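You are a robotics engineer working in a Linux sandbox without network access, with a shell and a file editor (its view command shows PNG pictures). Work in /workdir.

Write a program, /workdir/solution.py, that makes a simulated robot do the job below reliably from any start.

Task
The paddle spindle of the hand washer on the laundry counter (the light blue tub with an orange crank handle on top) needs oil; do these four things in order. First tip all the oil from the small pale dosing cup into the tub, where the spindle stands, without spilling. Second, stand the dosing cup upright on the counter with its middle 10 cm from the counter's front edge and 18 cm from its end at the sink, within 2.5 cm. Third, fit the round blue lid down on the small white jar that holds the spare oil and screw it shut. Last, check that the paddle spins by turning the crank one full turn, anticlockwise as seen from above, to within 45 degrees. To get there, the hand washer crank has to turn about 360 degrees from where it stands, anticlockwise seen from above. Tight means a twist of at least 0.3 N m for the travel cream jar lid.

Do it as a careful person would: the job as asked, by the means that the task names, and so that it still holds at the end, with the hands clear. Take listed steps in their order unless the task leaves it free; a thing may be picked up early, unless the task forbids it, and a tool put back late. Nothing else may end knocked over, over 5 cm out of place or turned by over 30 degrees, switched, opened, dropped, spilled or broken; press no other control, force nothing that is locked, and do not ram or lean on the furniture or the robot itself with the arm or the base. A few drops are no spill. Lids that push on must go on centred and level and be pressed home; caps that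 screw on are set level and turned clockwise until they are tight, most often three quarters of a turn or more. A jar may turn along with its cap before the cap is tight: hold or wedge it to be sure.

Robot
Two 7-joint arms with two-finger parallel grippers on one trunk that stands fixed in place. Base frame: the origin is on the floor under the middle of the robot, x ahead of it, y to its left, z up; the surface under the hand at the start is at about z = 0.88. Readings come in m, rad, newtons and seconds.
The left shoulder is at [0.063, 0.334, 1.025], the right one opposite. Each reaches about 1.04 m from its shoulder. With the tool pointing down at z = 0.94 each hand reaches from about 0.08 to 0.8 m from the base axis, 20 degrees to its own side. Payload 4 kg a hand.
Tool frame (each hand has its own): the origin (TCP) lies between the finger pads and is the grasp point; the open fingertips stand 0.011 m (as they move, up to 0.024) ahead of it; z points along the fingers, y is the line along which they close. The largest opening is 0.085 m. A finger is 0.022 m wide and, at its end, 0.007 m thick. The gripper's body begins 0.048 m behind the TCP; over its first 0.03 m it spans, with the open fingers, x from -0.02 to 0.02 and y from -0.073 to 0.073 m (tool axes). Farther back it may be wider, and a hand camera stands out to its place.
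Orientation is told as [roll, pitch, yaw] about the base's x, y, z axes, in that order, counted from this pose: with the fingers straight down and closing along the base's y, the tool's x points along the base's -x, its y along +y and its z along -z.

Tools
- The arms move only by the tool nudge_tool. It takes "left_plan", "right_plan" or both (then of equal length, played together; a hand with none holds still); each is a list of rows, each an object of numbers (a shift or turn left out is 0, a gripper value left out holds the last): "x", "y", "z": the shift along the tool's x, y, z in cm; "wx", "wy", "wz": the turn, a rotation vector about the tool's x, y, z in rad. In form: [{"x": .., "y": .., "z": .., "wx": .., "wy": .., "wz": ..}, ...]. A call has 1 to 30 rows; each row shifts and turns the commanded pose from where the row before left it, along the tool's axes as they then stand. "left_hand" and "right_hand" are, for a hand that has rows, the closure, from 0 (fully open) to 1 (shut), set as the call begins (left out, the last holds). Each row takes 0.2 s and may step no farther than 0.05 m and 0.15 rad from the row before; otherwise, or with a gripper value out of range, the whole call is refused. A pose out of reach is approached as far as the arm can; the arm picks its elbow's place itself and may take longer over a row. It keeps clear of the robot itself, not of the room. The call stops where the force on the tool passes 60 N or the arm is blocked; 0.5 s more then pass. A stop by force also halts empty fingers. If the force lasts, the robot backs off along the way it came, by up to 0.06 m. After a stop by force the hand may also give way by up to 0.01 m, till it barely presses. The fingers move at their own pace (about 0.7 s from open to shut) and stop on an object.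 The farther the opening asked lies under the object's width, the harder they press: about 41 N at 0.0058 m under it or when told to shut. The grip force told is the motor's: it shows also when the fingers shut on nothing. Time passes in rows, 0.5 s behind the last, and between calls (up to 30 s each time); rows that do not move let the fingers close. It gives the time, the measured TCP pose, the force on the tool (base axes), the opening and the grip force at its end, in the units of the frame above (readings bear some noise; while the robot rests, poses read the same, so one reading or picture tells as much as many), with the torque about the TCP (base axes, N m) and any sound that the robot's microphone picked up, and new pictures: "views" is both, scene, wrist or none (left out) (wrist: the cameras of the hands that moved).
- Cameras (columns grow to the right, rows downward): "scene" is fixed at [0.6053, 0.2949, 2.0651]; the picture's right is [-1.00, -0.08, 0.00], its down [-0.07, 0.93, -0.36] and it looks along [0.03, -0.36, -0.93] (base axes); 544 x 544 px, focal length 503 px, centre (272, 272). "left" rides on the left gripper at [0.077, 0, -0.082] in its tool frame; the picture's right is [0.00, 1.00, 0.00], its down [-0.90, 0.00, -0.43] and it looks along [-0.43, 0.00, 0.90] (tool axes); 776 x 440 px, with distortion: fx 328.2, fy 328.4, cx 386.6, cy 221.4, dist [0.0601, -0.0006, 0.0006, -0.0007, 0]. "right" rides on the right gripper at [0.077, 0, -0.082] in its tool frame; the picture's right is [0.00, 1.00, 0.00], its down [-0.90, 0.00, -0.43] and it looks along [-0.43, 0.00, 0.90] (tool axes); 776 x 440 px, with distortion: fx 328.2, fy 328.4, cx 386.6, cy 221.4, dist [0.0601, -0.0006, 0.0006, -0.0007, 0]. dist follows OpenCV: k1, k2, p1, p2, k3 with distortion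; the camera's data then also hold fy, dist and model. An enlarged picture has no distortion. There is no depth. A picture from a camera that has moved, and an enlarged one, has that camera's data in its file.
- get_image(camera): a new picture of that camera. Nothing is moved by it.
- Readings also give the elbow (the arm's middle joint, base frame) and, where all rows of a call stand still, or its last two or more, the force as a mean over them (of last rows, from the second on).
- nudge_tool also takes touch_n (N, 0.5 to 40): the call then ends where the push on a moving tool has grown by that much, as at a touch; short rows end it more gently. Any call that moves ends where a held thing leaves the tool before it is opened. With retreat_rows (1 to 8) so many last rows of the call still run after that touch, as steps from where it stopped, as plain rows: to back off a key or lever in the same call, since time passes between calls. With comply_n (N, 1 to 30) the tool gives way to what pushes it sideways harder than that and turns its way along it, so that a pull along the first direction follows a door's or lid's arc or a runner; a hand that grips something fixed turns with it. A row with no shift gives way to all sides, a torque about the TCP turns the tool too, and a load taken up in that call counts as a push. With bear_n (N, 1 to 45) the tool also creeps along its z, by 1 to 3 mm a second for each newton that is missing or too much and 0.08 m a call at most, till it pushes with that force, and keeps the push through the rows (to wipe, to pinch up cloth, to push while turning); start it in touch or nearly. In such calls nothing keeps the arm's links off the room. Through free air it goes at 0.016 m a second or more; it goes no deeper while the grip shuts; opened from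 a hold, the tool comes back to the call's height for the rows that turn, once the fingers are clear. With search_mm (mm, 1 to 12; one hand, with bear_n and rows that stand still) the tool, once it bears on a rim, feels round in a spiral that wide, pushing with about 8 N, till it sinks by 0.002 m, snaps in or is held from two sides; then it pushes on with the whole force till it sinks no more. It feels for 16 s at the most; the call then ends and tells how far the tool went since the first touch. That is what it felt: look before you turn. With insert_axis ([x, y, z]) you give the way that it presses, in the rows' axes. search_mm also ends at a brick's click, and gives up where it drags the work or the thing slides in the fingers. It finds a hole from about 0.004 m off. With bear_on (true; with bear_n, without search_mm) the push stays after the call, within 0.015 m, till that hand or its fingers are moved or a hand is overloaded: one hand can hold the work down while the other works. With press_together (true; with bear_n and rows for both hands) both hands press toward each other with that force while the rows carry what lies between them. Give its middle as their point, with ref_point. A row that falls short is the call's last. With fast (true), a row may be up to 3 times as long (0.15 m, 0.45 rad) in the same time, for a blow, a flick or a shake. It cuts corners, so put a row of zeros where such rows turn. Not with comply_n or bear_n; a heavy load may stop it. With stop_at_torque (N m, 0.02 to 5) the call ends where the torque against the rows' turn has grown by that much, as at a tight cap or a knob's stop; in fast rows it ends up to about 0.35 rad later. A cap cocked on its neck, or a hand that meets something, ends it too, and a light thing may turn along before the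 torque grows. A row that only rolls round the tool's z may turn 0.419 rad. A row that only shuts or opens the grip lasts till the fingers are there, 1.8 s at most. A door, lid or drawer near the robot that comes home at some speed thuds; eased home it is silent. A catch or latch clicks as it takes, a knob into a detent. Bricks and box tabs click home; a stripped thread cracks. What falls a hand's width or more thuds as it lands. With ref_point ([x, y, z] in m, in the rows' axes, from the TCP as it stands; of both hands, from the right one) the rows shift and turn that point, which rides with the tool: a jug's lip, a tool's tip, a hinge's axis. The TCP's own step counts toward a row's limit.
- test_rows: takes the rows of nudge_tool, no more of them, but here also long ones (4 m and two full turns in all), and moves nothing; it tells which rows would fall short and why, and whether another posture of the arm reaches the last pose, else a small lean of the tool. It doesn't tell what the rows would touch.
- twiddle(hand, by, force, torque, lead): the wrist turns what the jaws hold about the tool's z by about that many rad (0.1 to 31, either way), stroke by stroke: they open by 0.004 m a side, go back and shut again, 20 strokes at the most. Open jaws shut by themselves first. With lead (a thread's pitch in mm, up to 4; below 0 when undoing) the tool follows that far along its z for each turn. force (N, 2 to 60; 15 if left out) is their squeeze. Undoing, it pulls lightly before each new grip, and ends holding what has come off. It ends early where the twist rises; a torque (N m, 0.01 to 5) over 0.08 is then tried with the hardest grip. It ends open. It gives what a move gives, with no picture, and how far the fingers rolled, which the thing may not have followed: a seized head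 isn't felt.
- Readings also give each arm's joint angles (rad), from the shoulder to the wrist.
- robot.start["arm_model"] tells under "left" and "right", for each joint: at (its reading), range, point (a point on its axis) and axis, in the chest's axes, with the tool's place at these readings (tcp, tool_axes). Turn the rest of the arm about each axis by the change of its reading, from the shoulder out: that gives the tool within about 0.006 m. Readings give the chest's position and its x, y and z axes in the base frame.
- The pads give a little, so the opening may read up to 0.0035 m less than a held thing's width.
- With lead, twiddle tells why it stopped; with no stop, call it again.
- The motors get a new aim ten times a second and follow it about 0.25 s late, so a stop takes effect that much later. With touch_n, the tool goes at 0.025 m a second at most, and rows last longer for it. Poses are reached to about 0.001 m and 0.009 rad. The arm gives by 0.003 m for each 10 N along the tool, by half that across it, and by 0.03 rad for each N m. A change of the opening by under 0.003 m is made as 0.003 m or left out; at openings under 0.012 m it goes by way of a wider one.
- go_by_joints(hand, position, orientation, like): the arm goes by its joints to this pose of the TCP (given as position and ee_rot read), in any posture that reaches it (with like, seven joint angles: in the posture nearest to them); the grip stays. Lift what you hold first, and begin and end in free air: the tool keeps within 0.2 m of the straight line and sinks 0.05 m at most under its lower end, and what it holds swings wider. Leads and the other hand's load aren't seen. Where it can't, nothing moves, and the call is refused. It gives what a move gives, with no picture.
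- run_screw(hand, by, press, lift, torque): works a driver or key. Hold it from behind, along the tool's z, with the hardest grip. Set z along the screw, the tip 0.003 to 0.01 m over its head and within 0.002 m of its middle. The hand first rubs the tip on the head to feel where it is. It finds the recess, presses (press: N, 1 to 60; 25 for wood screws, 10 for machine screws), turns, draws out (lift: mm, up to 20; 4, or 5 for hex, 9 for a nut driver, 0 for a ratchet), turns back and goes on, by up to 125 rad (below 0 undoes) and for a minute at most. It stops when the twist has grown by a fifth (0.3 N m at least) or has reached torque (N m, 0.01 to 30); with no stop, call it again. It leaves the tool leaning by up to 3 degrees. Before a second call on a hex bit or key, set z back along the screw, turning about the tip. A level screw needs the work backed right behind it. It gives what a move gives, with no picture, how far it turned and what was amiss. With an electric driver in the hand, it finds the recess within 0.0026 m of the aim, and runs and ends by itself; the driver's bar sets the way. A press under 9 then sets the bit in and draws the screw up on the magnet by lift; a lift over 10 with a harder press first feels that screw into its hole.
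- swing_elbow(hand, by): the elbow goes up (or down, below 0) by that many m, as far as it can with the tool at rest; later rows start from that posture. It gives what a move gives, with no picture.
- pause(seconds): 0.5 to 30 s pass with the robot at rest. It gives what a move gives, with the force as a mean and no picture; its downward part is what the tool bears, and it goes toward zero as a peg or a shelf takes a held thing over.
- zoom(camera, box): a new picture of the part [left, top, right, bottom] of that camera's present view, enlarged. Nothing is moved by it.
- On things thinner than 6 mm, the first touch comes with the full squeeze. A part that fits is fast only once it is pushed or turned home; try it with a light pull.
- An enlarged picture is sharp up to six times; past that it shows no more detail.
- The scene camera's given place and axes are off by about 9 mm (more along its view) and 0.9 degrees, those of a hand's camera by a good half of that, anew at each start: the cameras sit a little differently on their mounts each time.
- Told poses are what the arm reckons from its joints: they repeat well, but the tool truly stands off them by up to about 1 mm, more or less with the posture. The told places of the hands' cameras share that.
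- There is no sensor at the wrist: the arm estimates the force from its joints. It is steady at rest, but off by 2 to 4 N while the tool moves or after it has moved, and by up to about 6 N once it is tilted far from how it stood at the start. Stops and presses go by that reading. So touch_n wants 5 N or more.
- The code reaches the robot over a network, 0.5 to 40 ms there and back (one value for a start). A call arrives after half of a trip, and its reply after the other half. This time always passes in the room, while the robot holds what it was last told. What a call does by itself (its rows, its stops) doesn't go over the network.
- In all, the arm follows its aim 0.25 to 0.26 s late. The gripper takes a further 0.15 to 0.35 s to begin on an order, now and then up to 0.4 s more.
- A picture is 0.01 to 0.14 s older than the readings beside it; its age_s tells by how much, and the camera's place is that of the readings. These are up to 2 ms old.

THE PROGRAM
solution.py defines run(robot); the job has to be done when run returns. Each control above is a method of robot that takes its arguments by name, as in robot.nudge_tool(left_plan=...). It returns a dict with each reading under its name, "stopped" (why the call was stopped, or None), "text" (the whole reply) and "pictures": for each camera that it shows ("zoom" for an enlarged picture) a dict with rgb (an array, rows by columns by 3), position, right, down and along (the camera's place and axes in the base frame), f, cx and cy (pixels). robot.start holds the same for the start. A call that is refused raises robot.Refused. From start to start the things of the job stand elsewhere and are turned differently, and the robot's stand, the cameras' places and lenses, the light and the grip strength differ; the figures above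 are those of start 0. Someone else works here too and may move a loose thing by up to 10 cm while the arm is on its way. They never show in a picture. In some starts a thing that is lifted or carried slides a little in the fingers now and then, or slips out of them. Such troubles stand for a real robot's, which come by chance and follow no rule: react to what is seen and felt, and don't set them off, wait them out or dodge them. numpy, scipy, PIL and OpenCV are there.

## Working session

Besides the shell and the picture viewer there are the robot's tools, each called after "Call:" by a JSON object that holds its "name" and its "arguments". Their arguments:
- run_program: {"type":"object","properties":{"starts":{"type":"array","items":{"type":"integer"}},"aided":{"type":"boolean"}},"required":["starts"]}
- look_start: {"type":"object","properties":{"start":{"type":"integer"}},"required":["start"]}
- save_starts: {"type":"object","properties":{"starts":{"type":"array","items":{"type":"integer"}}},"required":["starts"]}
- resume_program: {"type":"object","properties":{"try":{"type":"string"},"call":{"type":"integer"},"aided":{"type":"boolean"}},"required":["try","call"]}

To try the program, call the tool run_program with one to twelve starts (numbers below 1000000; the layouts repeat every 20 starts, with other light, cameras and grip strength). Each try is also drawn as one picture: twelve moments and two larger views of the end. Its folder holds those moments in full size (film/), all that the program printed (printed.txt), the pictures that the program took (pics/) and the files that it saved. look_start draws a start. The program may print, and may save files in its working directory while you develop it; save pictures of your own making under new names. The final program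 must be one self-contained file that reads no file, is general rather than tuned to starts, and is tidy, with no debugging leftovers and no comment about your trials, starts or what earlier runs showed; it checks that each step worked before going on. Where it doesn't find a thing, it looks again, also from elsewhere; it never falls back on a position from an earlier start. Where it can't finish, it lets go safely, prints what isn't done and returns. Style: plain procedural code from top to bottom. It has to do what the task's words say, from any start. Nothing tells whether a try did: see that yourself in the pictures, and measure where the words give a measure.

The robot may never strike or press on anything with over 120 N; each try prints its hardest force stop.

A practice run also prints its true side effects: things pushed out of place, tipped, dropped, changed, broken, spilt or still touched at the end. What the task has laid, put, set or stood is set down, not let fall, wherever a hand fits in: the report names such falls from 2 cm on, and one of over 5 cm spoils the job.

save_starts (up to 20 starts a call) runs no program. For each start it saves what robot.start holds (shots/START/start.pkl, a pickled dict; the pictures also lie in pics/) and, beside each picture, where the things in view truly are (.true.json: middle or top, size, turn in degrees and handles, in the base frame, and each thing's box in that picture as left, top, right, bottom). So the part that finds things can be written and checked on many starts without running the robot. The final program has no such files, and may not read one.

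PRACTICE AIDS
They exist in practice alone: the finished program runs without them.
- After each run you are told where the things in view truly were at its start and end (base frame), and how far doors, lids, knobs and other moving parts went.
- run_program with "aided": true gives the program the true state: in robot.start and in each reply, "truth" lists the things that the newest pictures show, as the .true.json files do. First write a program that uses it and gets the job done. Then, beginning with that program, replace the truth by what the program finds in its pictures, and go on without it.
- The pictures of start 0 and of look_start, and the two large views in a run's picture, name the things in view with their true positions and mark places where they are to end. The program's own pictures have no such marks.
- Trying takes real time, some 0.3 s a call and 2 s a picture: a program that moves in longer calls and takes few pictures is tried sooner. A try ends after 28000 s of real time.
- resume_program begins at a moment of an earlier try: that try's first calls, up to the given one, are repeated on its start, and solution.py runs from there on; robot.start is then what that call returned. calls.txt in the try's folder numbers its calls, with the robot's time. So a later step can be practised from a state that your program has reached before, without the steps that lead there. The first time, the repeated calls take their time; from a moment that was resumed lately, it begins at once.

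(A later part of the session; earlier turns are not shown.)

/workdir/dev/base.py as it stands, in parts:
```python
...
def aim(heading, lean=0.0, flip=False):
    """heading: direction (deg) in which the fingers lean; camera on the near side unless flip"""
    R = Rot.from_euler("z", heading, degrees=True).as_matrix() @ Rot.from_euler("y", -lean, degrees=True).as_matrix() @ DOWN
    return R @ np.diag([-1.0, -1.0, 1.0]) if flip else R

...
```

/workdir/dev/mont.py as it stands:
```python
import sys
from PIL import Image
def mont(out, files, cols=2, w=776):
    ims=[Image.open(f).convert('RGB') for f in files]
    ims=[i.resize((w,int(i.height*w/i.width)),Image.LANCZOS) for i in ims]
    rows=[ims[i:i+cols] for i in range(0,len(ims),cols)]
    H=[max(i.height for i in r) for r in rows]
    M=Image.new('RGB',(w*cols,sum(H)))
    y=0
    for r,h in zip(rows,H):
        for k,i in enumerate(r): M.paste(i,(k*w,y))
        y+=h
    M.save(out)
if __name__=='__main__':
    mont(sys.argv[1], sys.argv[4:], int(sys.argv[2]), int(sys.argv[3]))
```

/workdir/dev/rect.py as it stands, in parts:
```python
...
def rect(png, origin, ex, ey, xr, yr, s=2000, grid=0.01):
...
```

View /workdir/pics/a.png

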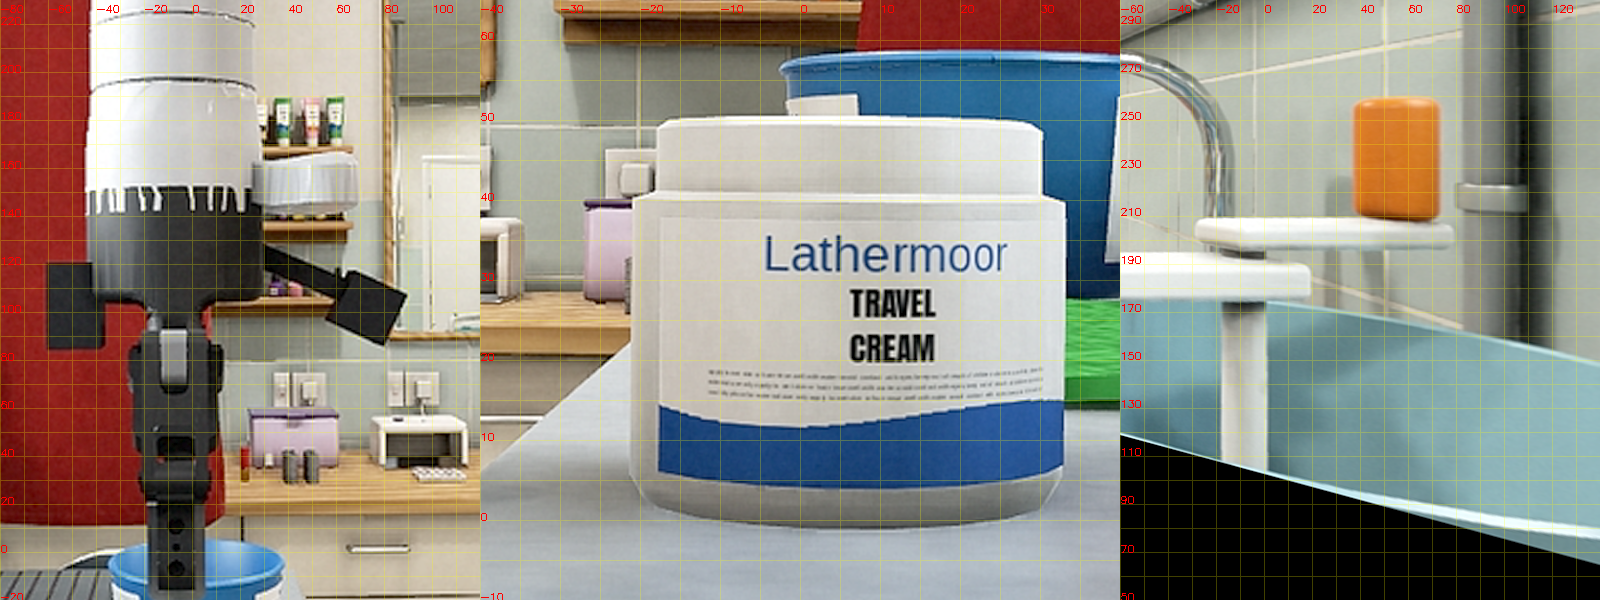

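```bash
cd /workdir && cat > dev/kin.py <<'EOF'
import pickle, numpy as np, json
from scipy.spatial.transform import Rotation as Rot
from scipy.optimize import least_squares
import sys; sys.path.insert(0,'/workdir/dev')
from base import aim
S=pickle.load(open('/workdir/shots/0/start.pkl','rb'))
def fk(hand,q):
    m=S['arm_model'][hand]; R=np.eye(3); t=np.array([0,0,1.0248]); pts=[]
    for a,p,d in zip(m['axis'],m['point'],np.array(q)-m['at']):
        p=np.array(p); pts.append(R@p+t)
        Q=Rot.from_rotvec(np.array(a)*d).as_matrix()
        t=t+R@(p-Q@p); R=R@Q
    return R@m['tcp']+t, R@np.array(m['tool_axes']).T, np.array(pts)
def ik(hand,p,R,q0,w=0.002):
    lo,hi=np.array(S['arm_model'][hand]['range']).T
    def f(q):
        a,B,pts=fk(hand,q)
        return np.r_[a-p,0.3*Rot.from_matrix(B@R.T).as_rotvec(),w*q[2]]
    r=least_squares(f,np.clip(q0,lo+.03,hi-.03),bounds=(lo+.02,hi-.02))
    return r.x, np.linalg.norm(r.fun[:6])
def truth(s):
    seen={}
    for c in ['scene','left','right']:
        for t in json.load(open(f'/workdir/shots/{s}/pics/000_{c}.true.json'))['things']: seen.setdefault(t['name'],t)
    return seen
SH={'left':np.array([0.063,0.334]),'right':np.array([0.063,-0.334])}
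def radial(hand,p): d=np.array(p[:2])-SH[hand]; return np.degrees(np.arctan2(d[1],d[0]))
if __name__=='__main__':
    np.set_printoptions(precision=2,suppress=True,linewidth=200)
    for s in range(20):
        T=truth(s); cup=np.array(T['dosing cup']['centre']); piv=np.array(T['hand washer crank']['pivot']); jar=np.array(T['travel cream jar']['centre'])
        top=T['laundry counter']['top']; goal=np.array([top[0]-.048,top[1]-.57,.92])
        out=[]
        def t(name,hand,p,lean,flip=True,dh=0):
            h=radial(hand,p); q0=[-np.radians(h),0.6,0,1.5,0,0.8,-0.1 if flip else 3]
            q,e=ik(hand,np.array(p),aim(h+dh,lean,flip),q0); out.append(f"{name} e{e*1000:.0f} q4={q[3]:.2f} q6={q[5]:.2f}")
        t('cup','left',[*cup[:2],.92],0); t('goal','left',goal,0); t('goalup','left',goal+[0,0,.12],0)
        h=np.radians(radial('left',piv)); u=np.array([np.cos(h),np.sin(h),0])
        t('prepour','left',[*(piv-0.06*u)[:2],1.15],30); t('pour','left',[*(piv-0.06*u)[:2],1.13],118)
        t('hold','right',[*jar[:2],.9],68)
        h=np.radians(radial('right',piv)); u=np.array([np.cos(h),np.sin(h),0])
        t('far','right',[*(piv+0.063*u)[:2],1.135],45);t('near','right',[*(piv-0.063*u)[:2],1.135],45)
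        print(s,' | '.join(out))
EOF
python3 dev/kin.py
```

```text
0 cup e0 q4=1.00 q6=1.31 | goal e0 q4=0.53 q6=1.56 | goalup e13 q4=0.05 q6=1.98 | prepour e46 q4=0.05 q6=1.47 | pour e0 q4=1.34 q6=-1.34 | hold e0 q4=1.99 q6=-0.85 | far e0 q4=1.23 q6=0.65 | near e0 q4=1.66 q6=0.51
1 cup e0 q4=0.97 q6=1.33 | goal e0 q4=1.14 q6=1.24 | goalup e0 q4=0.86 q6=1.58 | prepour e0 q4=0.93 q6=1.15 | pour e0 q4=1.98 q6=-1.80 | hold e0 q4=1.91 q6=1.49 | far e0 q4=1.55 q6=0.54 | near e0 q4=1.89 q6=0.49
2 cup e0 q4=2.20 q6=0.83 | goal e0 q4=1.14 q6=1.24 | goalup e0 q4=0.86 q6=1.58 | prepour e0 q4=0.69 q6=1.25 | pour e0 q4=1.84 q6=-1.69 | hold e0 q4=2.18 q6=1.67 | far e0 q4=1.62 q6=0.52 | near e0 q4=1.94 q6=0.49
3 cup e0 q4=1.65 q6=1.01 | goal e0 q4=1.02 q6=1.30 | goalup e0 q4=0.70 q6=1.66 | prepour e0 q4=0.51 q6=1.34 | pour e0 q4=1.76 q6=-1.62 | hold e0 q4=2.09 q6=1.61 | far e0 q4=1.49 q6=0.56 | near e0 q4=1.84 q6=0.49
4 cup e0 q4=1.83 q6=0.94 | goal e0 q4=0.86 q6=1.39 | goalup e0 q4=0.46 q6=1.78 | prepour e3 q4=0.05 q6=1.57 | pour e0 q4=1.63 q6=-1.54 | hold e0 q4=1.80 q6=-0.71 | far e0 q4=1.35 q6=0.60 | near e0 q4=1.75 q6=0.50
5 cup e0 q4=0.82 q6=1.41 | goal e0 q4=1.02 q6=1.30 | goalup e0 q4=0.70 q6=1.66 | prepour e0 q4=0.42 q6=1.38 | pour e0 q4=1.72 q6=-1.60 | hold e0 q4=2.16 q6=1.65 | far e0 q4=1.34 q6=0.60 | near e0 q4=1.74 q6=0.50
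6 cup e0 q4=1.21 q6=1.21 | goal e0 q4=0.86 q6=1.39 | goalup e0 q4=0.46 q6=1.78 | prepour e18 q4=0.05 q6=1.54 | pour e0 q4=1.53 q6=-1.47 | hold e9 q4=2.51 q6=-1.63 | far e0 q4=1.28 q6=0.63 | near e0 q4=1.69 q6=0.51
7 cup e0 q4=0.95 q6=1.34 | goal e0 q4=1.02 q6=1.30 | goalup e0 q4=0.70 q6=1.66 | prepour e28 q4=0.05 q6=1.52 | pour e0 q4=1.46 q6=-1.42 | hold e0 q4=1.78 q6=1.41 | far e0 q4=1.23 q6=0.65 | near e0 q4=1.66 q6=0.51
8 cup e0 q4=1.56 q6=1.05 | goal e0 q4=1.23 q6=1.20 | goalup e0 q4=0.95 q6=1.54 | prepour e0 q4=0.69 q6=1.25 | pour e0 q4=1.84 q6=-1.68 | hold e0 q4=1.65 q6=-0.61 | far e0 q4=1.43 q6=0.57 | near e0 q4=1.80 q6=0.49
9 cup e0 q4=1.46 q6=1.09 | goal e0 q4=1.02 q6=1.30 | goalup e0 q4=0.70 q6=1.66 | prepour e0 q4=0.25 q6=1.48 | pour e0 q4=1.68 q6=-1.57 | hold e0 q4=2.13 q6=-0.96 | far e0 q4=1.50 q6=0.55 | near e0 q4=1.85 q6=0.49
10 cup e0 q4=1.10 q6=1.26 | goal e0 q4=1.02 q6=1.30 | goalup e0 q4=0.70 q6=1.66 | prepour e0 q4=0.18 q6=1.51 | pour e0 q4=1.67 q6=-1.56 | hold e0 q4=1.87 q6=1.46 | far e0 q4=1.34 q6=0.60 | near e0 q4=1.74 q6=0.50
11 cup e0 q4=2.01 q6=0.87 | goal e0 q4=1.02 q6=1.30 | goalup e0 q4=0.70 q6=1.66 | prepour e0 q4=0.36 q6=1.42 | pour e0 q4=1.70 q6=-1.59 | hold e0 q4=2.04 q6=1.57 | far e0 q4=1.41 q6=0.58 | near e0 q4=1.79 q6=0.49
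12 cup e0 q4=1.44 q6=1.10 | goal e0 q4=1.08 q6=1.27 | goalup e0 q4=0.78 q6=1.62 | prepour e2 q4=0.05 q6=1.57 | pour e0 q4=1.64 q6=-1.54 | hold e0 q4=1.68 q6=-0.64 | far e0 q4=1.11 q6=0.69 | near e0 q4=1.57 q6=0.53
13 cup e0 q4=1.50 q6=1.07 | goal e0 q4=1.34 q6=1.15 | goalup e0 q4=1.09 q6=1.48 | prepour e0 q4=0.57 q6=1.31 | pour e0 q4=1.78 q6=-1.64 | hold e0 q4=1.83 q6=1.43 | far e0 q4=1.32 q6=0.61 | near e0 q4=1.72 q6=0.50
14 cup e0 q4=1.90 q6=0.91 | goal e0 q4=0.75 q6=1.44 | goalup e0 q4=0.24 q6=1.89 | prepour e0 q4=0.48 q6=1.36 | pour e0 q4=1.74 q6=-1.61 | hold e0 q4=2.36 q6=1.82 | far e0 q4=1.60 q6=0.53 | near e0 q4=1.93 q6=0.49
15 cup e0 q4=1.62 q6=1.02 | goal e0 q4=1.23 q6=1.20 | goalup e0 q4=0.95 q6=1.54 | prepour e0 q4=0.74 q6=1.23 | pour e0 q4=1.87 q6=-1.70 | hold e0 q4=1.89 q6=1.47 | far e0 q4=1.35 q6=0.60 | near e0 q4=1.74 q6=0.50
16 cup e0 q4=1.43 q6=1.11 | goal e0 q4=0.90 q6=1.36 | goalup e0 q4=0.54 q6=1.74 | prepour e0 q4=0.48 q6=1.35 | pour e0 q4=1.75 q6=-1.62 | hold e0 q4=1.94 q6=1.50 | far e0 q4=1.69 q6=0.51 | near e0 q4=1.99 q6=0.50
17 cup e0 q4=1.14 q6=1.24 | goal e0 q4=1.14 q6=1.24 | goalup e0 q4=0.86 q6=1.58 | prepour e0 q4=0.59 q6=1.30 | pour e0 q4=1.79 q6=-1.65 | hold e0 q4=2.14 q6=1.64 | far e0 q4=1.33 q6=0.61 | near e0 q4=1.73 q6=0.50
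18 cup e0 q4=2.23 q6=0.82 | goal e0 q4=1.14 q6=1.24 | goalup e0 q4=0.86 q6=1.58 | prepour e0 q4=0.51 q6=1.34 | pour e0 q4=1.76 q6=-1.62 | hold e0 q4=1.97 q6=1.52 | far e0 q4=1.60 q6=0.53 | near e0 q4=1.93 q6=0.49
19 cup e0 q4=1.65 q6=1.01 | goal e0 q4=1.34 q6=1.15 | goalup e0 q4=1.09 q6=1.48 | prepour e0 q4=1.01 q6=1.12 | pour e0 q4=2.04 q6=-1.84 | hold e0 q4=2.11 q6=1.62 | far e0 q4=1.73 q6=0.50 | near e0 q4=2.02 q6=0.51
```

```bash
cd /workdir && cat > dev/k2.py <<'EOF'
from kin import *
np.set_printoptions(precision=2,suppress=True,linewidth=200)
lo,hi=np.array(S['arm_model']['right']['range']).T
def jac(hand,q):
    p,R,_=fk(hand,q); J=np.zeros((6,7))
    for i in range(7):
        d=q.copy(); d[i]+=1e-5; a,B,_=fk(hand,d); J[:3,i]=(a-p)/1e-5; J[3:,i]=.3*Rot.from_matrix(B@R.T).as_rotvec()/1e-5
    return p,R,J
def track(hand,q,p,R):
    def f(x):
        a,B,pts=fk(hand,x); return np.r_[a-p,0.3*Rot.from_matrix(B@R.T).as_rotvec(),0.002*(x-q)]
    r=least_squares(f,np.clip(q,lo+.03,hi-.03),bounds=(lo+.02,hi-.02)); return r.x,np.linalg.norm(r.fun[:6])
for s in (19,16,1,0,12):
    T=truth(s); piv=np.array(T['hand washer crank']['pivot']); h0=radial('right',piv)
    for dl in (30,45,60,75,90,-45,-75):
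        h=h0+dl; u=np.array([np.cos(np.radians(h)),np.sin(np.radians(h)),0]); p=piv-0.05*np.array([np.cos(np.radians(h0)),np.sin(np.radians(h0)),0]); p[2]=1.11
        q,e=ik('right',p,aim(h,15,True),[-np.radians(h0),.6,0,1.2,0,1.2,-np.radians(dl)]); E=[e]; m6=9; zm=9
        for l in range(20,116,5):
            q,e=track('right',q,p,aim(h,l,True)); E.append(e); m6=min(m6,abs(q[5])); pts=fk('right',q)[2]; zm=min(zm,pts[3][2])
        print(s,dl,'err',round(max(E)*1000),'q',q,'minq6',round(m6,2),'elbow',pts[3],'wrist',pts[5])
EOF
cd dev && python3 k2.py
```

```text
19 30 err 43 q [-0.24  0.73  0.17  2.41 -1.98  2.02  3.03] minq6 0.84 elbow [ 0.33 -0.4   1.34] wrist [ 0.32 -0.43  1.03]
19 45 err 12 q [-0.37  0.85  0.06  2.22 -1.72  2.02  3.03] minq6 1.11 elbow [ 0.35 -0.45  1.3 ] wrist [ 0.37 -0.47  0.99]
19 60 err 0 q [-0.57  0.93 -0.24  2.   -1.48  1.84  2.87] minq6 1.32 elbow [ 0.34 -0.52  1.28] wrist [ 0.43 -0.49  0.98]
19 75 err 0 q [-0.56  1.   -0.31  1.75 -1.33  1.9   2.63] minq6 1.49 elbow [ 0.36 -0.52  1.26] wrist [ 0.5  -0.5   0.98]
19 90 err 168 q [-0.39  1.09 -0.09  2.   -1.21  2.02 -3.03] minq6 2.02 elbow [ 0.4  -0.48  1.22] wrist [ 0.43 -0.45  0.91]
19 -45 err 14 q [ 0.85  0.84 -0.07  2.23  1.74  2.02 -3.03] minq6 1.09 elbow [ 0.27 -0.1   1.31] wrist [ 0.27 -0.07  0.99]
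19 -75 err 0 q [ 1.06  0.97  0.3   1.78  1.34  1.89 -2.64] minq6 1.48 elbow [ 0.24 -0.03  1.26] wrist [0.37 0.03 0.98]
16 30 err 37 q [-0.39  0.75  0.16  2.38 -2.03  2.02  3.03] minq6 0.83 elbow [ 0.32 -0.44  1.33] wrist [ 0.32 -0.47  1.02]
16 45 err 6 q [-0.51  0.87  0.05  2.19 -1.76  2.02  3.03] minq6 1.09 elbow [ 0.34 -0.49  1.3 ] wrist [ 0.36 -0.51  0.98]
16 60 err 0 q [-0.75  0.94 -0.28  1.95 -1.5   1.81  2.84] minq6 1.31 elbow [ 0.31 -0.57  1.27] wrist [ 0.42 -0.55  0.98]
16 75 err 0 q [-0.73  1.02 -0.34  1.7  -1.34  1.87  2.59] minq6 1.5 elbow [ 0.32 -0.57  1.25] wrist [ 0.49 -0.57  0.98]
16 90 err 175 q [-0.54  1.1  -0.1   1.98 -1.25  2.02 -3.03] minq6 2.02 elbow [ 0.38 -0.53  1.22] wrist [ 0.41 -0.51  0.91]
16 -45 err 8 q [ 0.66  0.86 -0.06  2.2   1.78  2.02 -3.03] minq6 1.08 elbow [ 0.32 -0.14  1.3 ] wrist [ 0.32 -0.11  0.99]
16 -75 err 0 q [ 0.88  0.99  0.34  1.73  1.36  1.86 -2.6 ] minq6 1.48 elbow [ 0.29 -0.06  1.25] wrist [ 0.44 -0.03  0.98]
1 30 err 16 q [-0.12  0.83  0.11  2.27 -2.16  2.02  3.03] minq6 0.78 elbow [ 0.37 -0.37  1.31] wrist [ 0.38 -0.39  1.  ]
1 45 err 0 q [-0.51  0.93 -0.33  2.06 -1.77  1.71  3.02] minq6 1.05 elbow [ 0.35 -0.5   1.28] wrist [ 0.43 -0.43  0.98]
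1 60 err 0 q [-0.55  1.   -0.41  1.81 -1.53  1.69  2.74] minq6 1.29 elbow [ 0.36 -0.52  1.25] wrist [ 0.5  -0.46  0.98]
1 75 err 226 q [-0.32  1.09 -0.11  1.99 -1.5   2.02 -3.03] minq6 2.02 elbow [ 0.41 -0.45  1.22] wrist [ 0.44 -0.42  0.91]
1 90 err 199 q [-0.3   1.12 -0.11  1.92 -1.34  2.02 -3.03] minq6 2.02 elbow [ 0.42 -0.45  1.21] wrist [ 0.46 -0.42  0.9 ]
1 -45 err 0 q [ 1.04  0.91  0.3   2.1   1.81  1.74 -3.03] minq6 1.03 elbow [ 0.23 -0.05  1.28] wrist [ 0.32 -0.05  0.98]
1 -75 err 0 q [ 1.08  1.05  0.44  1.58  1.38  1.78 -2.49] minq6 1.5 elbow [ 0.24 -0.01  1.23] wrist [0.41 0.05 0.98]
0 30 err 0 q [-0.41  0.91 -0.13  2.03 -2.25  1.79  3.03] minq6 0.61 elbow [ 0.36 -0.47  1.28] wrist [ 0.44 -0.45  0.98]
0 45 err 0 q [-0.81  1.08 -0.64  1.79 -1.76  1.39  2.92] minq6 0.93 elbow [ 0.31 -0.6   1.23] wrist [ 0.48 -0.51  0.98]
0 60 err 0 q [-0.79  1.16 -0.65  1.52 -1.47  1.46  2.57] minq6 1.23 elbow [ 0.33 -0.61  1.2 ] wrist [ 0.54 -0.55  0.98]
0 75 err 0 q [-0.7   1.24 -0.63  1.2  -1.3   1.64  2.25] minq6 1.53 elbow [ 0.36 -0.59  1.16] wrist [ 0.61 -0.58  0.98]
0 90 err 244 q [-0.46  1.16 -0.13  1.8  -1.52  2.02 -3.03] minq6 2.02 elbow [ 0.4  -0.51  1.19] wrist [ 0.47 -0.49  0.89]
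0 -45 err 0 q [ 0.86  1.02  0.57  1.83  1.82  1.45 -2.92] minq6 0.94 elbow [ 0.3  -0.06  1.24] wrist [ 0.46 -0.11  0.98]
0 -75 err 0 q [ 0.8   1.2   0.61  1.25  1.34  1.64 -2.27] minq6 1.52 elbow [ 0.34 -0.05  1.17] wrist [ 0.58 -0.03  0.98]
12 30 err 0 q [-0.28  0.94 -0.23  1.93 -2.25  1.68  3.03] minq6 0.52 elbow [ 0.38 -0.43  1.27] wrist [ 0.48 -0.38  0.98]
12 45 err 0 q [-0.64  1.15 -0.75  1.7  -1.71  1.27  2.88] minq6 0.88 elbow [ 0.36 -0.56  1.2 ] wrist [ 0.54 -0.42  0.98]
12 60 err 0 q [-0.6   1.21 -0.72  1.41 -1.43  1.39  2.5 ] minq6 1.2 elbow [ 0.38 -0.56  1.18] wrist [ 0.6  -0.45  0.98]
12 75 err 0 q [-0.49  1.3  -0.69  1.07 -1.26  1.61  2.17] minq6 1.53 elbow [ 0.41 -0.53  1.14] wrist [ 0.68 -0.47  0.98]
12 90 err 259 q [-0.37  1.78 -2.09  0.59 -3.03 -1.62 -1.71] minq6 1.62 elbow [ 0.44 -0.49  0.94] wrist [ 0.75 -0.46  0.98]
12 -45 err 0 q [ 1.06  1.07  0.67  1.74  1.79  1.35 -2.89] minq6 0.9 elbow [ 0.25 -0.01  1.22] wrist [ 0.44 -0.04  0.98]
12 -75 err 0 q [ 0.96  1.25  0.65  1.12  1.31  1.61 -2.19] minq6 1.52 elbow [ 0.3  -0.01  1.15] wrist [0.55 0.06 0.98]
```

```bash
cd /workdir && python3 -c "
import sys; sys.path.insert(0,'dev')
from rect import *
d='runs/002_start0/pics/'
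b=np.array([-0.9336,0.3584,0]); n=np.array([-0.3584,-0.9336,0])
o=[rect(d+'002_right.png',[0.721,-0.299,z],b,n,(-0.16,0.18),(-0.15,0.15),1500) for z in (1.02,1.08)]
o+=[rect('shots/7/pics/000_scene.png',[0.718,-0.26,1.03],[0.242,0.970,0],[-0.970,0.242,0],(-0.16,0.18),(-0.15,0.15),1500)]
p=[rect(d+'004_right.png',[0.375,-0.196,0.935],[1,0,0],[0,1,0],(-0.04,0.04),(-0.04,0.04),6375,0.005),rect(d+'008_left.png',[0.38,0.288,0.927],[1,0,0],[0,1,0],(-0.04,0.04),(-0.04,0.04),6375,0.005),rect(d+'014_left.png',[0.63,0.01,0.892],[1,0,0],[0,1,0],(-0.04,0.04),(-0.04,0.04),6375,0.005)]
cv2.imwrite('pics/a.png',np.vstack([np.hstack([cv2.resize(i,(510,450)) for i in o]),np.hstack([cv2.resize(i,(510,510)) for i in p])]))
"
```

```text
(no output)
```

View /workdir/pics/a.png

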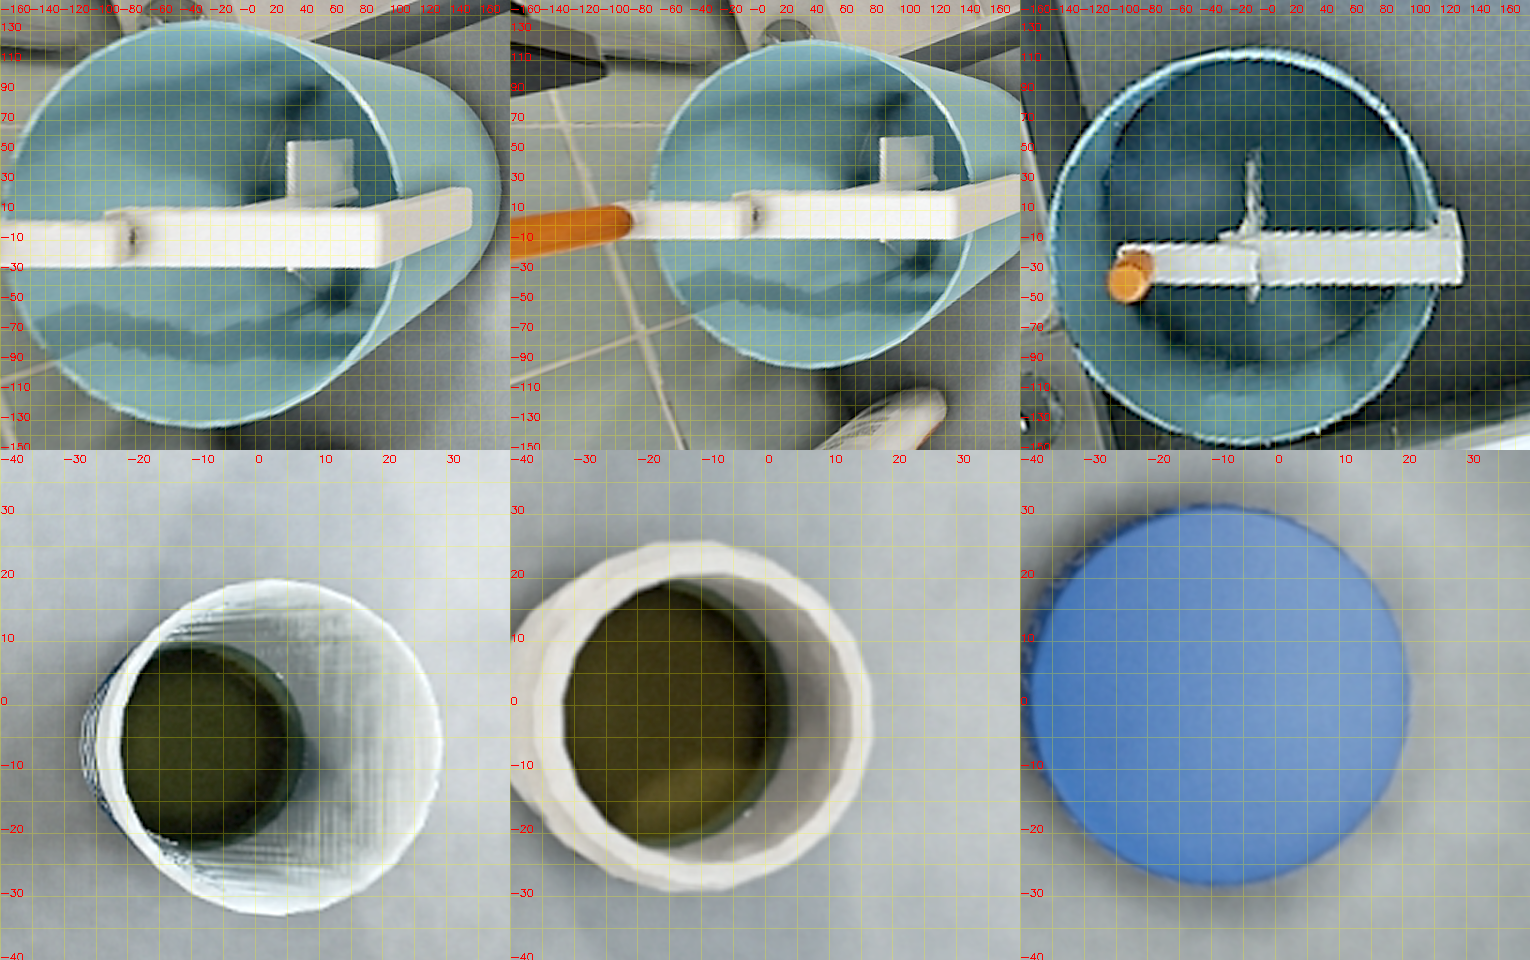

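```bash
cd /workdir && cat > dev/base.py <<'EOF'
import numpy as np
import cv2
from scipy.spatial.transform import Rotation as Rot

DOWN = np.diag([-1.0, 1.0, -1.0])
UP = np.array([0, 0, 1.0])
NOW = {}
SHOULDER = {"left": np.array([0.063, 0.334, 1.025]), "right": np.array([0.063, -0.334, 1.025])}
np.set_printoptions(precision=4, suppress=True, linewidth=200)

def note(r):
    NOW.update(r)
    return r

def pose(hand):
    return np.array(NOW[hand + "_position"]), Rot.from_euler("xyz", NOW[hand + "_ee_rot"]).as_matrix() @ DOWN

def aim(heading, lean=0.0, roll=0.0):
    return Rot.from_euler("ZYZ", [heading, 180 - lean, 180 + roll], degrees=True).as_matrix()

def bearing(a, b):
    return np.degrees(np.arctan2(b[1] - a[1], b[0] - a[0]))

def way(h):
    return np.array([np.cos(np.radians(h)), np.sin(np.radians(h)), 0])

def rows_through(p, R, poses, step=0.04, turn=0.13):
    rows = []
    for p1, R1 in poses:
        p1 = np.array(p1, float)
        w = Rot.from_matrix(R.T @ R1).as_rotvec()
        n = int(max(1, np.ceil(np.linalg.norm(p1 - p) / step), np.ceil(np.linalg.norm(w) / turn)))
        d = (p1 - p) / n
        for i in range(n):
            s = R.T @ d * 100
            rows.append(dict(zip(("x", "y", "z", "wx", "wy", "wz"), map(float, (*s, *(w / n))))))
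            R = R @ Rot.from_rotvec(w / n).as_matrix()
        p, R = p1, R1
    return rows

def extra(r):
    keys = ("time", "left_", "right_", "chest")
    return " | ".join(l for l in r["text"].split("\n") if not l.startswith(keys) and "joints allow" not in l)

def show(hand, r, tag=""):
    print(tag, hand, "t", NOW["time"], "p", NOW[hand + "_position"], "q", np.round(NOW[hand + "_joint angles"], 2), "elb", round(NOW[hand + "_elbow"][2], 2), "F", NOW[hand + "_ft_force"], "M", NOW[hand + "_moment"], "w", NOW[hand + "_width"], NOW[hand + "_finger_force"], extra(r))

def move(robot, hand, poses, step=0.04, turn=0.13, views=None, tag="", **kw):
    rows = rows_through(*pose(hand), poses, step, turn)
    for i in range(0, len(rows), 30):
        k = dict(kw)
        if views and i + 30 >= len(rows): k["views"] = views
        r = note(robot.nudge_tool(**{hand + "_plan": rows[i:i + 30]}, **k))
        if r["stopped"]:
            break
    p, R = pose(hand)
    show(hand, r, f"{tag} err {np.linalg.norm(p - poses[-1][0]) * 1000:.1f}mm {np.degrees(Rot.from_matrix(R.T @ poses[-1][1]).magnitude()):.1f}deg")
    return r

def grip(robot, hand, width, views=None):
    kw = {"views": views} if views else {}
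    r = note(robot.nudge_tool(**{hand + "_plan": [{}], hand + "_hand": float(np.clip(1 - width / 0.085, 0, 1))}, **kw))
    show(hand, r, f"grip {width}")
    return r
EOF
cat > dev/e2.py <<'EOF'
def run(robot):
    note(robot.start)
    T = {t["name"]: t for t in robot.start["truth"]}
    cup = np.array(T["dosing cup"]["centre"]); piv = np.array(T["hand washer crank"]["pivot"]); han = np.array(T["hand washer crank"]["handles"][0])
    top = T["laundry counter"]["top"]; goal = np.array([top[0] - .048, top[1] - .57, .88])
    move(robot, "right", [([0.30, -0.52, 1.22], aim(0, 0, -120))])
    move(robot, "left", [([0.42, 0.18, 1.22], aim(0, 0, 90)), ([0.48, 0.1, 1.2], aim(-30, 0))], views="wrist")
    lean = 55
    h = bearing(SHOULDER["left"], cup)
    g = np.array([cup[0], cup[1], 0.910])
    R = aim(h, lean)
    move(robot, "left", [(g + [0, 0, 0.2], R), (g + [0, 0, 0.07] - 0.03 * way(h), R)], views="wrist")
    move(robot, "left", [(g, R)], step=0.02, views="wrist")
    grip(robot, "left", 0.052)
    grip(robot, "left", 0.046, views="wrist")
    move(robot, "left", [(g + [0, 0, 0.02], R)], step=0.005)
    move(robot, "left", [(g + [0, 0, 0.22], R)], step=0.02, views="wrist")
    b = bearing(han, piv)
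    lip = piv + 0.06 * way(b - 90)
    h = bearing(SHOULDER["left"], lip)
    rim_t = R.T @ np.array([0, 0, 0.025]); up_t = R.T @ UP
    def pp(s, z):
        Q = aim(h, lean + s * 32, -s * 125)
        u = Q @ up_t; d = u * u[2] - UP
        d = d / np.linalg.norm(d)
        return np.array([lip[0], lip[1], z]) - Q @ rim_t - 0.0265 * d, Q
    move(robot, "left", [pp(0.01, 1.15)], step=0.02, views="both")
    for a in (0.3, 0.5, 0.6, 0.7, 0.8, 1.0):
        P = pp(a, 1.14)
        move(robot, "left", [P], step=0.01, turn=0.04, views="both", tag=f"tilt {np.degrees(np.arccos((P[1] @ up_t)[2])):.0f}")
    r = note(robot.pause(seconds=4)); show("left", r)
    robot.get_image(camera="left")
    move(robot, "left", [pp(a, 1.15) for a in (0.8, 0.6, 0.4, 0.2, 0.01)], views="wrist")
    h = bearing(SHOULDER["left"], goal); R = aim(h, lean)
    move(robot, "left", [(goal + [0, 0, 0.28], R), (goal + [0, 0, 0.045], R)], views="wrist")
    move(robot, "left", [(goal + [0, 0, 0.02], R)], step=0.002, touch_n=5)
    grip(robot, "left", 0.085)
    move(robot, "left", [(goal + [0, 0, 0.12], R)], views="both")
EOF
python3 -c "
import sys; sys.path.insert(0,'dev')
from base import *
print(aim(0,0)); print(aim(0,0,180)); print(aim(30,50))"
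cat dev/base.py dev/e2.py > solution.py
```

```text
[[ 1.  0.  0.]
 [ 0. -1.  0.]
 [ 0.  0. -1.]]
[[-1. -0.  0.]
 [-0.  1.  0.]
 [-0. -0. -1.]]
[[ 0.5567  0.5     0.6634]
 [ 0.3214 -0.866   0.383 ]
 [ 0.766   0.     -0.6428]]
```

```bash
cd /workdir && sed -i 's/aim(0, 0, -120)/aim(0, 0, 120)/' dev/e2.py && cat dev/base.py dev/e2.py > solution.py
```

```text
(no output)
```

Call:
{"name": "run_program", "arguments": {"starts": [0], "aided": true}}

```text
start 0: the program ran to its end; ended at 56 s after 22 calls; force stops 0; side effects: none; picture: runs/004_start0/film.png
truly, at the start (base frame, m): dosing cup middle [0.375, -0.196, 0.908], turned -148.0 degrees; hand washer middle [0.714, -0.296, 0.98], turned 69.0 degrees; laundry counter top [0.478, 0.33, 0.88], turned -90.0 degrees; travel cream jar middle [0.38, 0.288, 0.903], turned 10.0 degrees; hand washer crank middle [0.739, -0.306, 1.028], turned to -0.0 degrees (shut 0.0, open 360.0); blue sock middle [0.478, 0.035, 0.883], its own corners [[0.528, 0.111, 0.883], [0.469, 0.134, 0.883], [0.4, -0.032, 0.883], [0.456, -0.079, 0.883]], 100% lying open; scouring sponge middle [0.45, -0.37, 0.896]
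truly, at the end (base frame, m): dosing cup middle [0.429, -0.241, 0.908], turned -146.0 degrees; hand washer middle [0.714, -0.296, 0.98], turned 69.0 degrees; laundry counter top [0.478, 0.33, 0.88], turned -90.0 degrees; travel cream jar middle [0.38, 0.288, 0.903], turned 10.0 degrees; hand washer crank middle [0.739, -0.306, 1.028], turned to -0.0 degrees (shut 0.0, open 360.0); scouring sponge middle [0.45, -0.37, 0.896]; blue sock middle [0.478, 0.035, 0.883], its own corners [[0.528, 0.111, 0.883], [0.469, 0.134, 0.883], [0.4, -0.032, 0.883], [0.456, -0.079, 0.883]], 100% lying open; travel cream jar lid middle [0.63, 0.01, 0.886], turned 90.0 degrees
truly, parts that move: hand washer crank turns from 0 (shut) to 360 (open) degrees: -0 at the start, -0.3 to -0 on the way, -0 at the end; right laundry counter door turns from 0 (shut) to 100 (open) degrees: 0 at the start, 0 to 0 on the way, 0 at the end
 1.1298] q [ 1.15  0.18  0.15  1.82 -0.24  0.2   0.23] elb 1.44 F [0.9, -1.8, -1.2] M [0.15, -0.07, 0.01] w 0.0527 35.0 
 err 1.6mm 0.4deg left t 23.4 p [0.7308, -0.2683, 1.1268] q [ 0.82  0.9   0.31  0.64 -0.33  0.66  0.08] elb 1.28 F [-0.5, -1.8, 0.6] M [0.17, -0.02, 0.3] w 0.0527 35.4 
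tilt 34 err 0.7mm 0.3deg left t 27.4 p [0.7333, -0.2771, 1.1334] q [ 0.89  0.86  0.37  0.85 -0.52  0.36 -0.39] elb 1.3 F [1.8, -1.0, -0.1] M [0.14, 0.05, -0.12] w 0.0527 35.8 
tilt 57 err 1.0mm 0.3deg left t 30.4 p [0.7356, -0.2771, 1.1478] q [ 0.86  0.82  0.28  0.96 -0.7   0.16 -0.57] elb 1.31 F [2.3, -3.2, -1.2] M [0.05, -0.12, 0.15] w 0.0527 35.3 
tilt 69 err 0.6mm 0.5deg left t 32.1 p [0.7375, -0.2749, 1.1561] q [ 0.82  0.81  0.19  1.   -0.8   0.07 -0.64] elb 1.31 F [-0.4, -3.5, -0.8] M [0.03, -0.16, 0.38] w 0.0527 35.5 
tilt 81 err 0.5mm 0.5deg left t 33.9 p [0.7385, -0.2718, 1.1624] q [ 0.67  0.81 -0.13  1.05 -0.79 -0.11 -0.66] elb 1.32 F [1.2, -2.2, 0.0] M [0.01, -0.05, 0.02] w 0.0527 35.2 
tilt 93 err 0.3mm 0.5deg left t 35.8 p [0.7402, -0.2668, 1.1676] q [ 0.56  0.83 -0.37  1.08 -0.73 -0.23 -0.78] elb 1.31 F [2.1, -1.8, 0.0] M [0.02, -0.02, -0.16] w 0.0527 35.2 
tilt 116 err 0.4mm 0.2deg left t 38.8 p [0.7419, -0.2535, 1.175] q [ 0.35  0.95 -0.82  1.17 -0.43 -0.48 -1.15] elb 1.27 F [1.9, -1.7, -1.1] M [-0.23, -0.17, -0.07] w 0.0527 35.0 
 left t 43.4 p [0.742, -0.2534, 1.175] q [ 0.34  0.94 -0.82  1.17 -0.43 -0.47 -1.15] elb 1.27 F [1.9, -1.7, -1.1] M [-0.23, -0.17, -0.07] w 0.0527 34.5 
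 err 1.3mm 0.3deg left t 47.9 p [0.7325, -0.2668, 1.1253] q [ 0.84  0.91  0.4   0.62 -0.43  0.69  0.11] elb 1.28 F [1.8, -1.4, -2.0] M [0.07, -0.23, 0.04] w 0.0527 34.7 
 err 2.6mm 0.2deg left t 51.3 p [0.4298, -0.2419, 0.9233] q [ 0.8   0.67 -0.28  1.9  -0.31 -0.4   0.42] elb 1.36 F [1.2, -2.2, -0.5] M [0.2, 0.14, 0.04] w 0.0527 35.5 
 err 9.8mm 0.3deg left t 54.0 p [0.43, -0.24, 0.9098] q [ 0.79  0.7  -0.29  1.92 -0.28 -0.44  0.4 ] elb 1.35 F [2.1, -1.6, -0.2] M [0.17, 0.1, -0.07] w 0.0527 35.4 stopped in row 10 (left hand): the force on the tool changed by as much as was asked; the commanded pose now lies on the row's line, as far along as the tool got
grip 0.085 left t 55.3 p [0.4301, -0.24, 0.9097] q [ 0.78  0.7  -0.3   1.92 -0.27 -0.44  0.4 ] elb 1.35 F [1.9, -1.8, -1.1] M [0.15, 0.08, 0.03] w 0.0853 0.1 
 err 1.0mm 0.2deg left t 56.5 p [0.4295, -0.2409, 0.9999] q [ 0.86  0.51 -0.18  1.84 -0.39 -0.17  0.44] elb 1.39 F [1.9, -1.3, -1.6] M [-0.07, -0.05, -0.03] w 0.0853 0.0
```

```bash
cd /workdir/runs/004_start0; head -9 printed.txt | cut -c1-220; ls pics/*.png | tr '\n' ' '; python3 /workdir/dev/mont.py /workdir/pics/a.png 4 400 $(ls pics/*left.png | tail -n +3)
```

```text
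 err 157.6mm 29.8deg right t 2.3 p [0.3085, -0.3633, 1.2345] q [ 1.65 -0.51  0.89  1.38  0.44  2.05  3.06] elb 1.39 F [1.4, 1.2, 0.0] M [-0.42, 0.35, -0.1] w 0.0853 0.1 right hand out of reach, approached as far as the a
 err 0.6mm 0.3deg left t 7.2 p [0.4804, 0.0995, 1.2001] q [ 0.67  0.46  0.37  0.78 -0.17  1.92  0.13] elb 1.4 F [0.3, 0.2, 0.7] M [0.14, 0.08, -0.03] w 0.0853 0.3 
 err 2.4mm 0.3deg left t 10.4 p [0.3588, -0.17, 0.9822] q [ 0.83  0.38 -0.25  2.17 -0.19 -0.38  0.24] elb 1.42 F [-0.2, -1.2, -0.6] M [0.05, -0.11, 0.11] w 0.0853 0.2 
 err 0.7mm 0.4deg left t 11.8 p [0.375, -0.1965, 0.9095] q [ 0.84  0.61 -0.25  2.13 -0.15 -0.55  0.24] elb 1.37 F [0.8, -1.8, -0.1] M [0.26, 0.11, 0.09] w 0.0853 0.0 
grip 0.052 left t 13.1 p [0.3751, -0.1961, 0.9094] q [ 0.84  0.61 -0.25  2.13 -0.15 -0.55  0.24] elb 1.37 F [0.8, -1.8, 0.0] M [0.27, 0.07, 0.1] w 0.0527 1.0 
grip 0.046 left t 14.8 p [0.3751, -0.1961, 0.9096] q [ 0.84  0.61 -0.25  2.13 -0.15 -0.55  0.24] elb 1.37 F [0.5, -1.8, 0.5] M [0.27, 0.06, 0.11] w 0.0527 35.1 
 err 0.3mm 0.1deg left t 16.3 p [0.3752, -0.196, 0.9298] q [ 0.85  0.56 -0.24  2.12 -0.17 -0.5   0.25] elb 1.38 F [0.2, -1.0, -0.5] M [0.04, 0.12, -0.13] w 0.0527 35.5 
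 err 0.8mm 0.3deg left t 19.1 p [0.3753, -0.1967, 1.1298] q [ 1.15  0.18  0.15  1.82 -0.24  0.2   0.23] elb 1.44 F [0.9, -1.8, -1.2] M [0.15, -0.07, 0.01] w 0.0527 35.0 
 err 1.6mm 0.4deg left t 23.4 p [0.7308, -0.2683, 1.1268] q [ 0.82  0.9   0.31  0.64 -0.33  0.66  0.08] elb 1.28 F [-0.5, -1.8, 0.6] M [0.17, -0.02, 0.3] w 0.0527 35.4 
pics/000_left.png pics/000_right.png pics/000_scene.png pics/002_left.png pics/004_left.png pics/005_left.png pics/008_left.png pics/010_left.png pics/012_left.png pics/012_scene.png pics/013_left.png pics/013_scene.png pics/014_left.png pics/014_scene.png pics/015_left.png pics/015_scene.png pics/016_left.png pics/016_scene.png pics/017_left.png pics/017_scene.png pics/018_left.png pics/018_scene.png pics/020_left.png pics/021_left.png pics/023_left.png pics/027_left.png pics/027_scene.png 
```

View /workdir/pics/a.png

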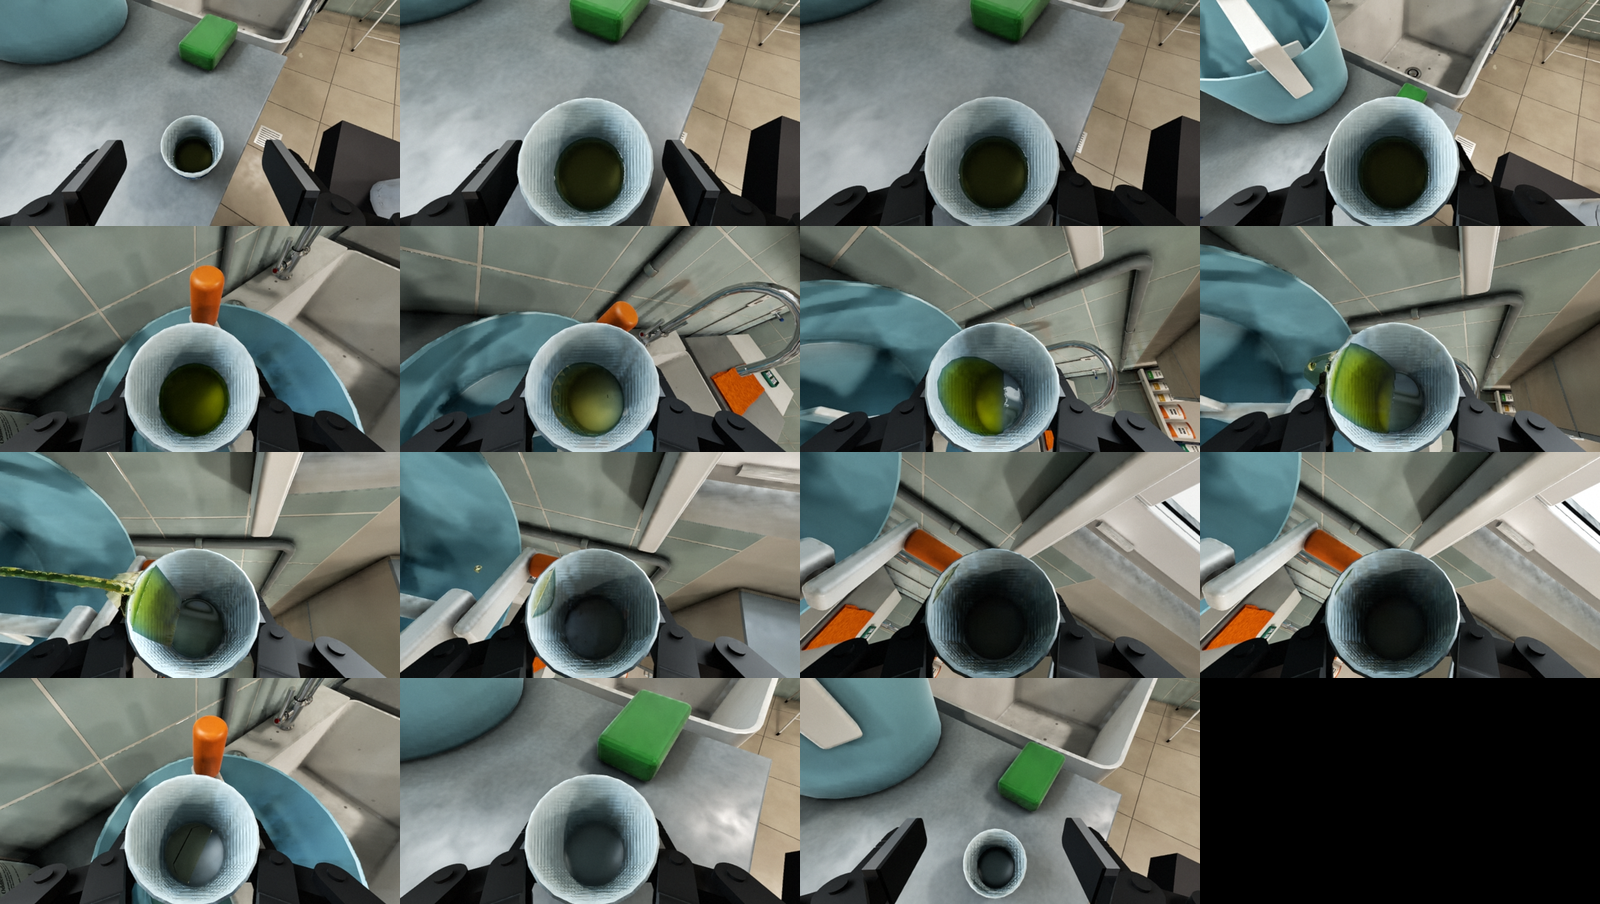

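```bash
cd /workdir && cat > dev/e3.py <<'EOF'
def run(robot):
    note(robot.start)
    T = {t["name"]: t for t in robot.start["truth"]}
    jar = np.array(T["travel cream jar"]["centre"]); top = T["laundry counter"]["top"]
    lid = np.array([top[0] + .152, top[1] - .32, .88]); jar[2] = .88
    move(robot, "right", [([0.30, -0.3, 1.22], aim(0, 0, -120))])
    move(robot, "left", [([0.42, 0.18, 1.22], aim(0, 0, 90)), ([0.48, 0.1, 1.2], aim(-30, 0))])
    R = aim(bearing(SHOULDER["left"], lid), 0)
    move(robot, "left", [(lid + [0, 0, 0.08], R)], left_hand=0.15)
    move(robot, "left", [(lid + [0, 0, 0.025], R)], step=0.02)
    move(robot, "left", [(lid + [0, 0, 0.005], R)], step=0.002, touch_n=5)
    move(robot, "left", [(lid + [0, 0, 0.0225], R)], step=0.02)
    grip(robot, "left", 0.0, views="wrist")
    move(robot, "left", [(lid + [0, 0, 0.15], R)], step=0.02)
    hj = bearing(SHOULDER["left"], jar)
    R = aim(hj, 0, -150)
    move(robot, "left", [(jar + [0, 0, 0.13], aim(hj, 0, -75)), (jar + [0, 0, 0.13], R)], views="wrist")
    move(robot, "left", [(jar + [0, 0, 0.078], R)], step=0.02, views="wrist")
    move(robot, "left", [(jar + [0, 0, 0.05], R)], step=0.001, touch_n=6, views="wrist")
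    r = note(robot.nudge_tool(left_plan=[{}] * 5, bear_n=10)); show("left", r, "bear")
    for k in range(13):
        r = note(robot.nudge_tool(left_plan=[{"wz": 0.1}] * 4, bear_n=10 if k < 6 else 30, stop_at_torque=0.5, views="wrist")); show("left", r, f"turn {k}")
        print("    ", NOW["left_ee_rot"], [(t["name"], t["centre"], t["yaw"], t.get("tilt")) for t in r["truth"] if "jar" in t["name"]])
        if r["stopped"]: break
    grip(robot, "left", 0.075)
    p, R = pose("left")
    r = move(robot, "left", [(p + [0, 0, 0.06], R)], views="wrist")
    print(r["truth"])
EOF
cat dev/base.py dev/e3.py > solution.py
```

```text
(no output)
```

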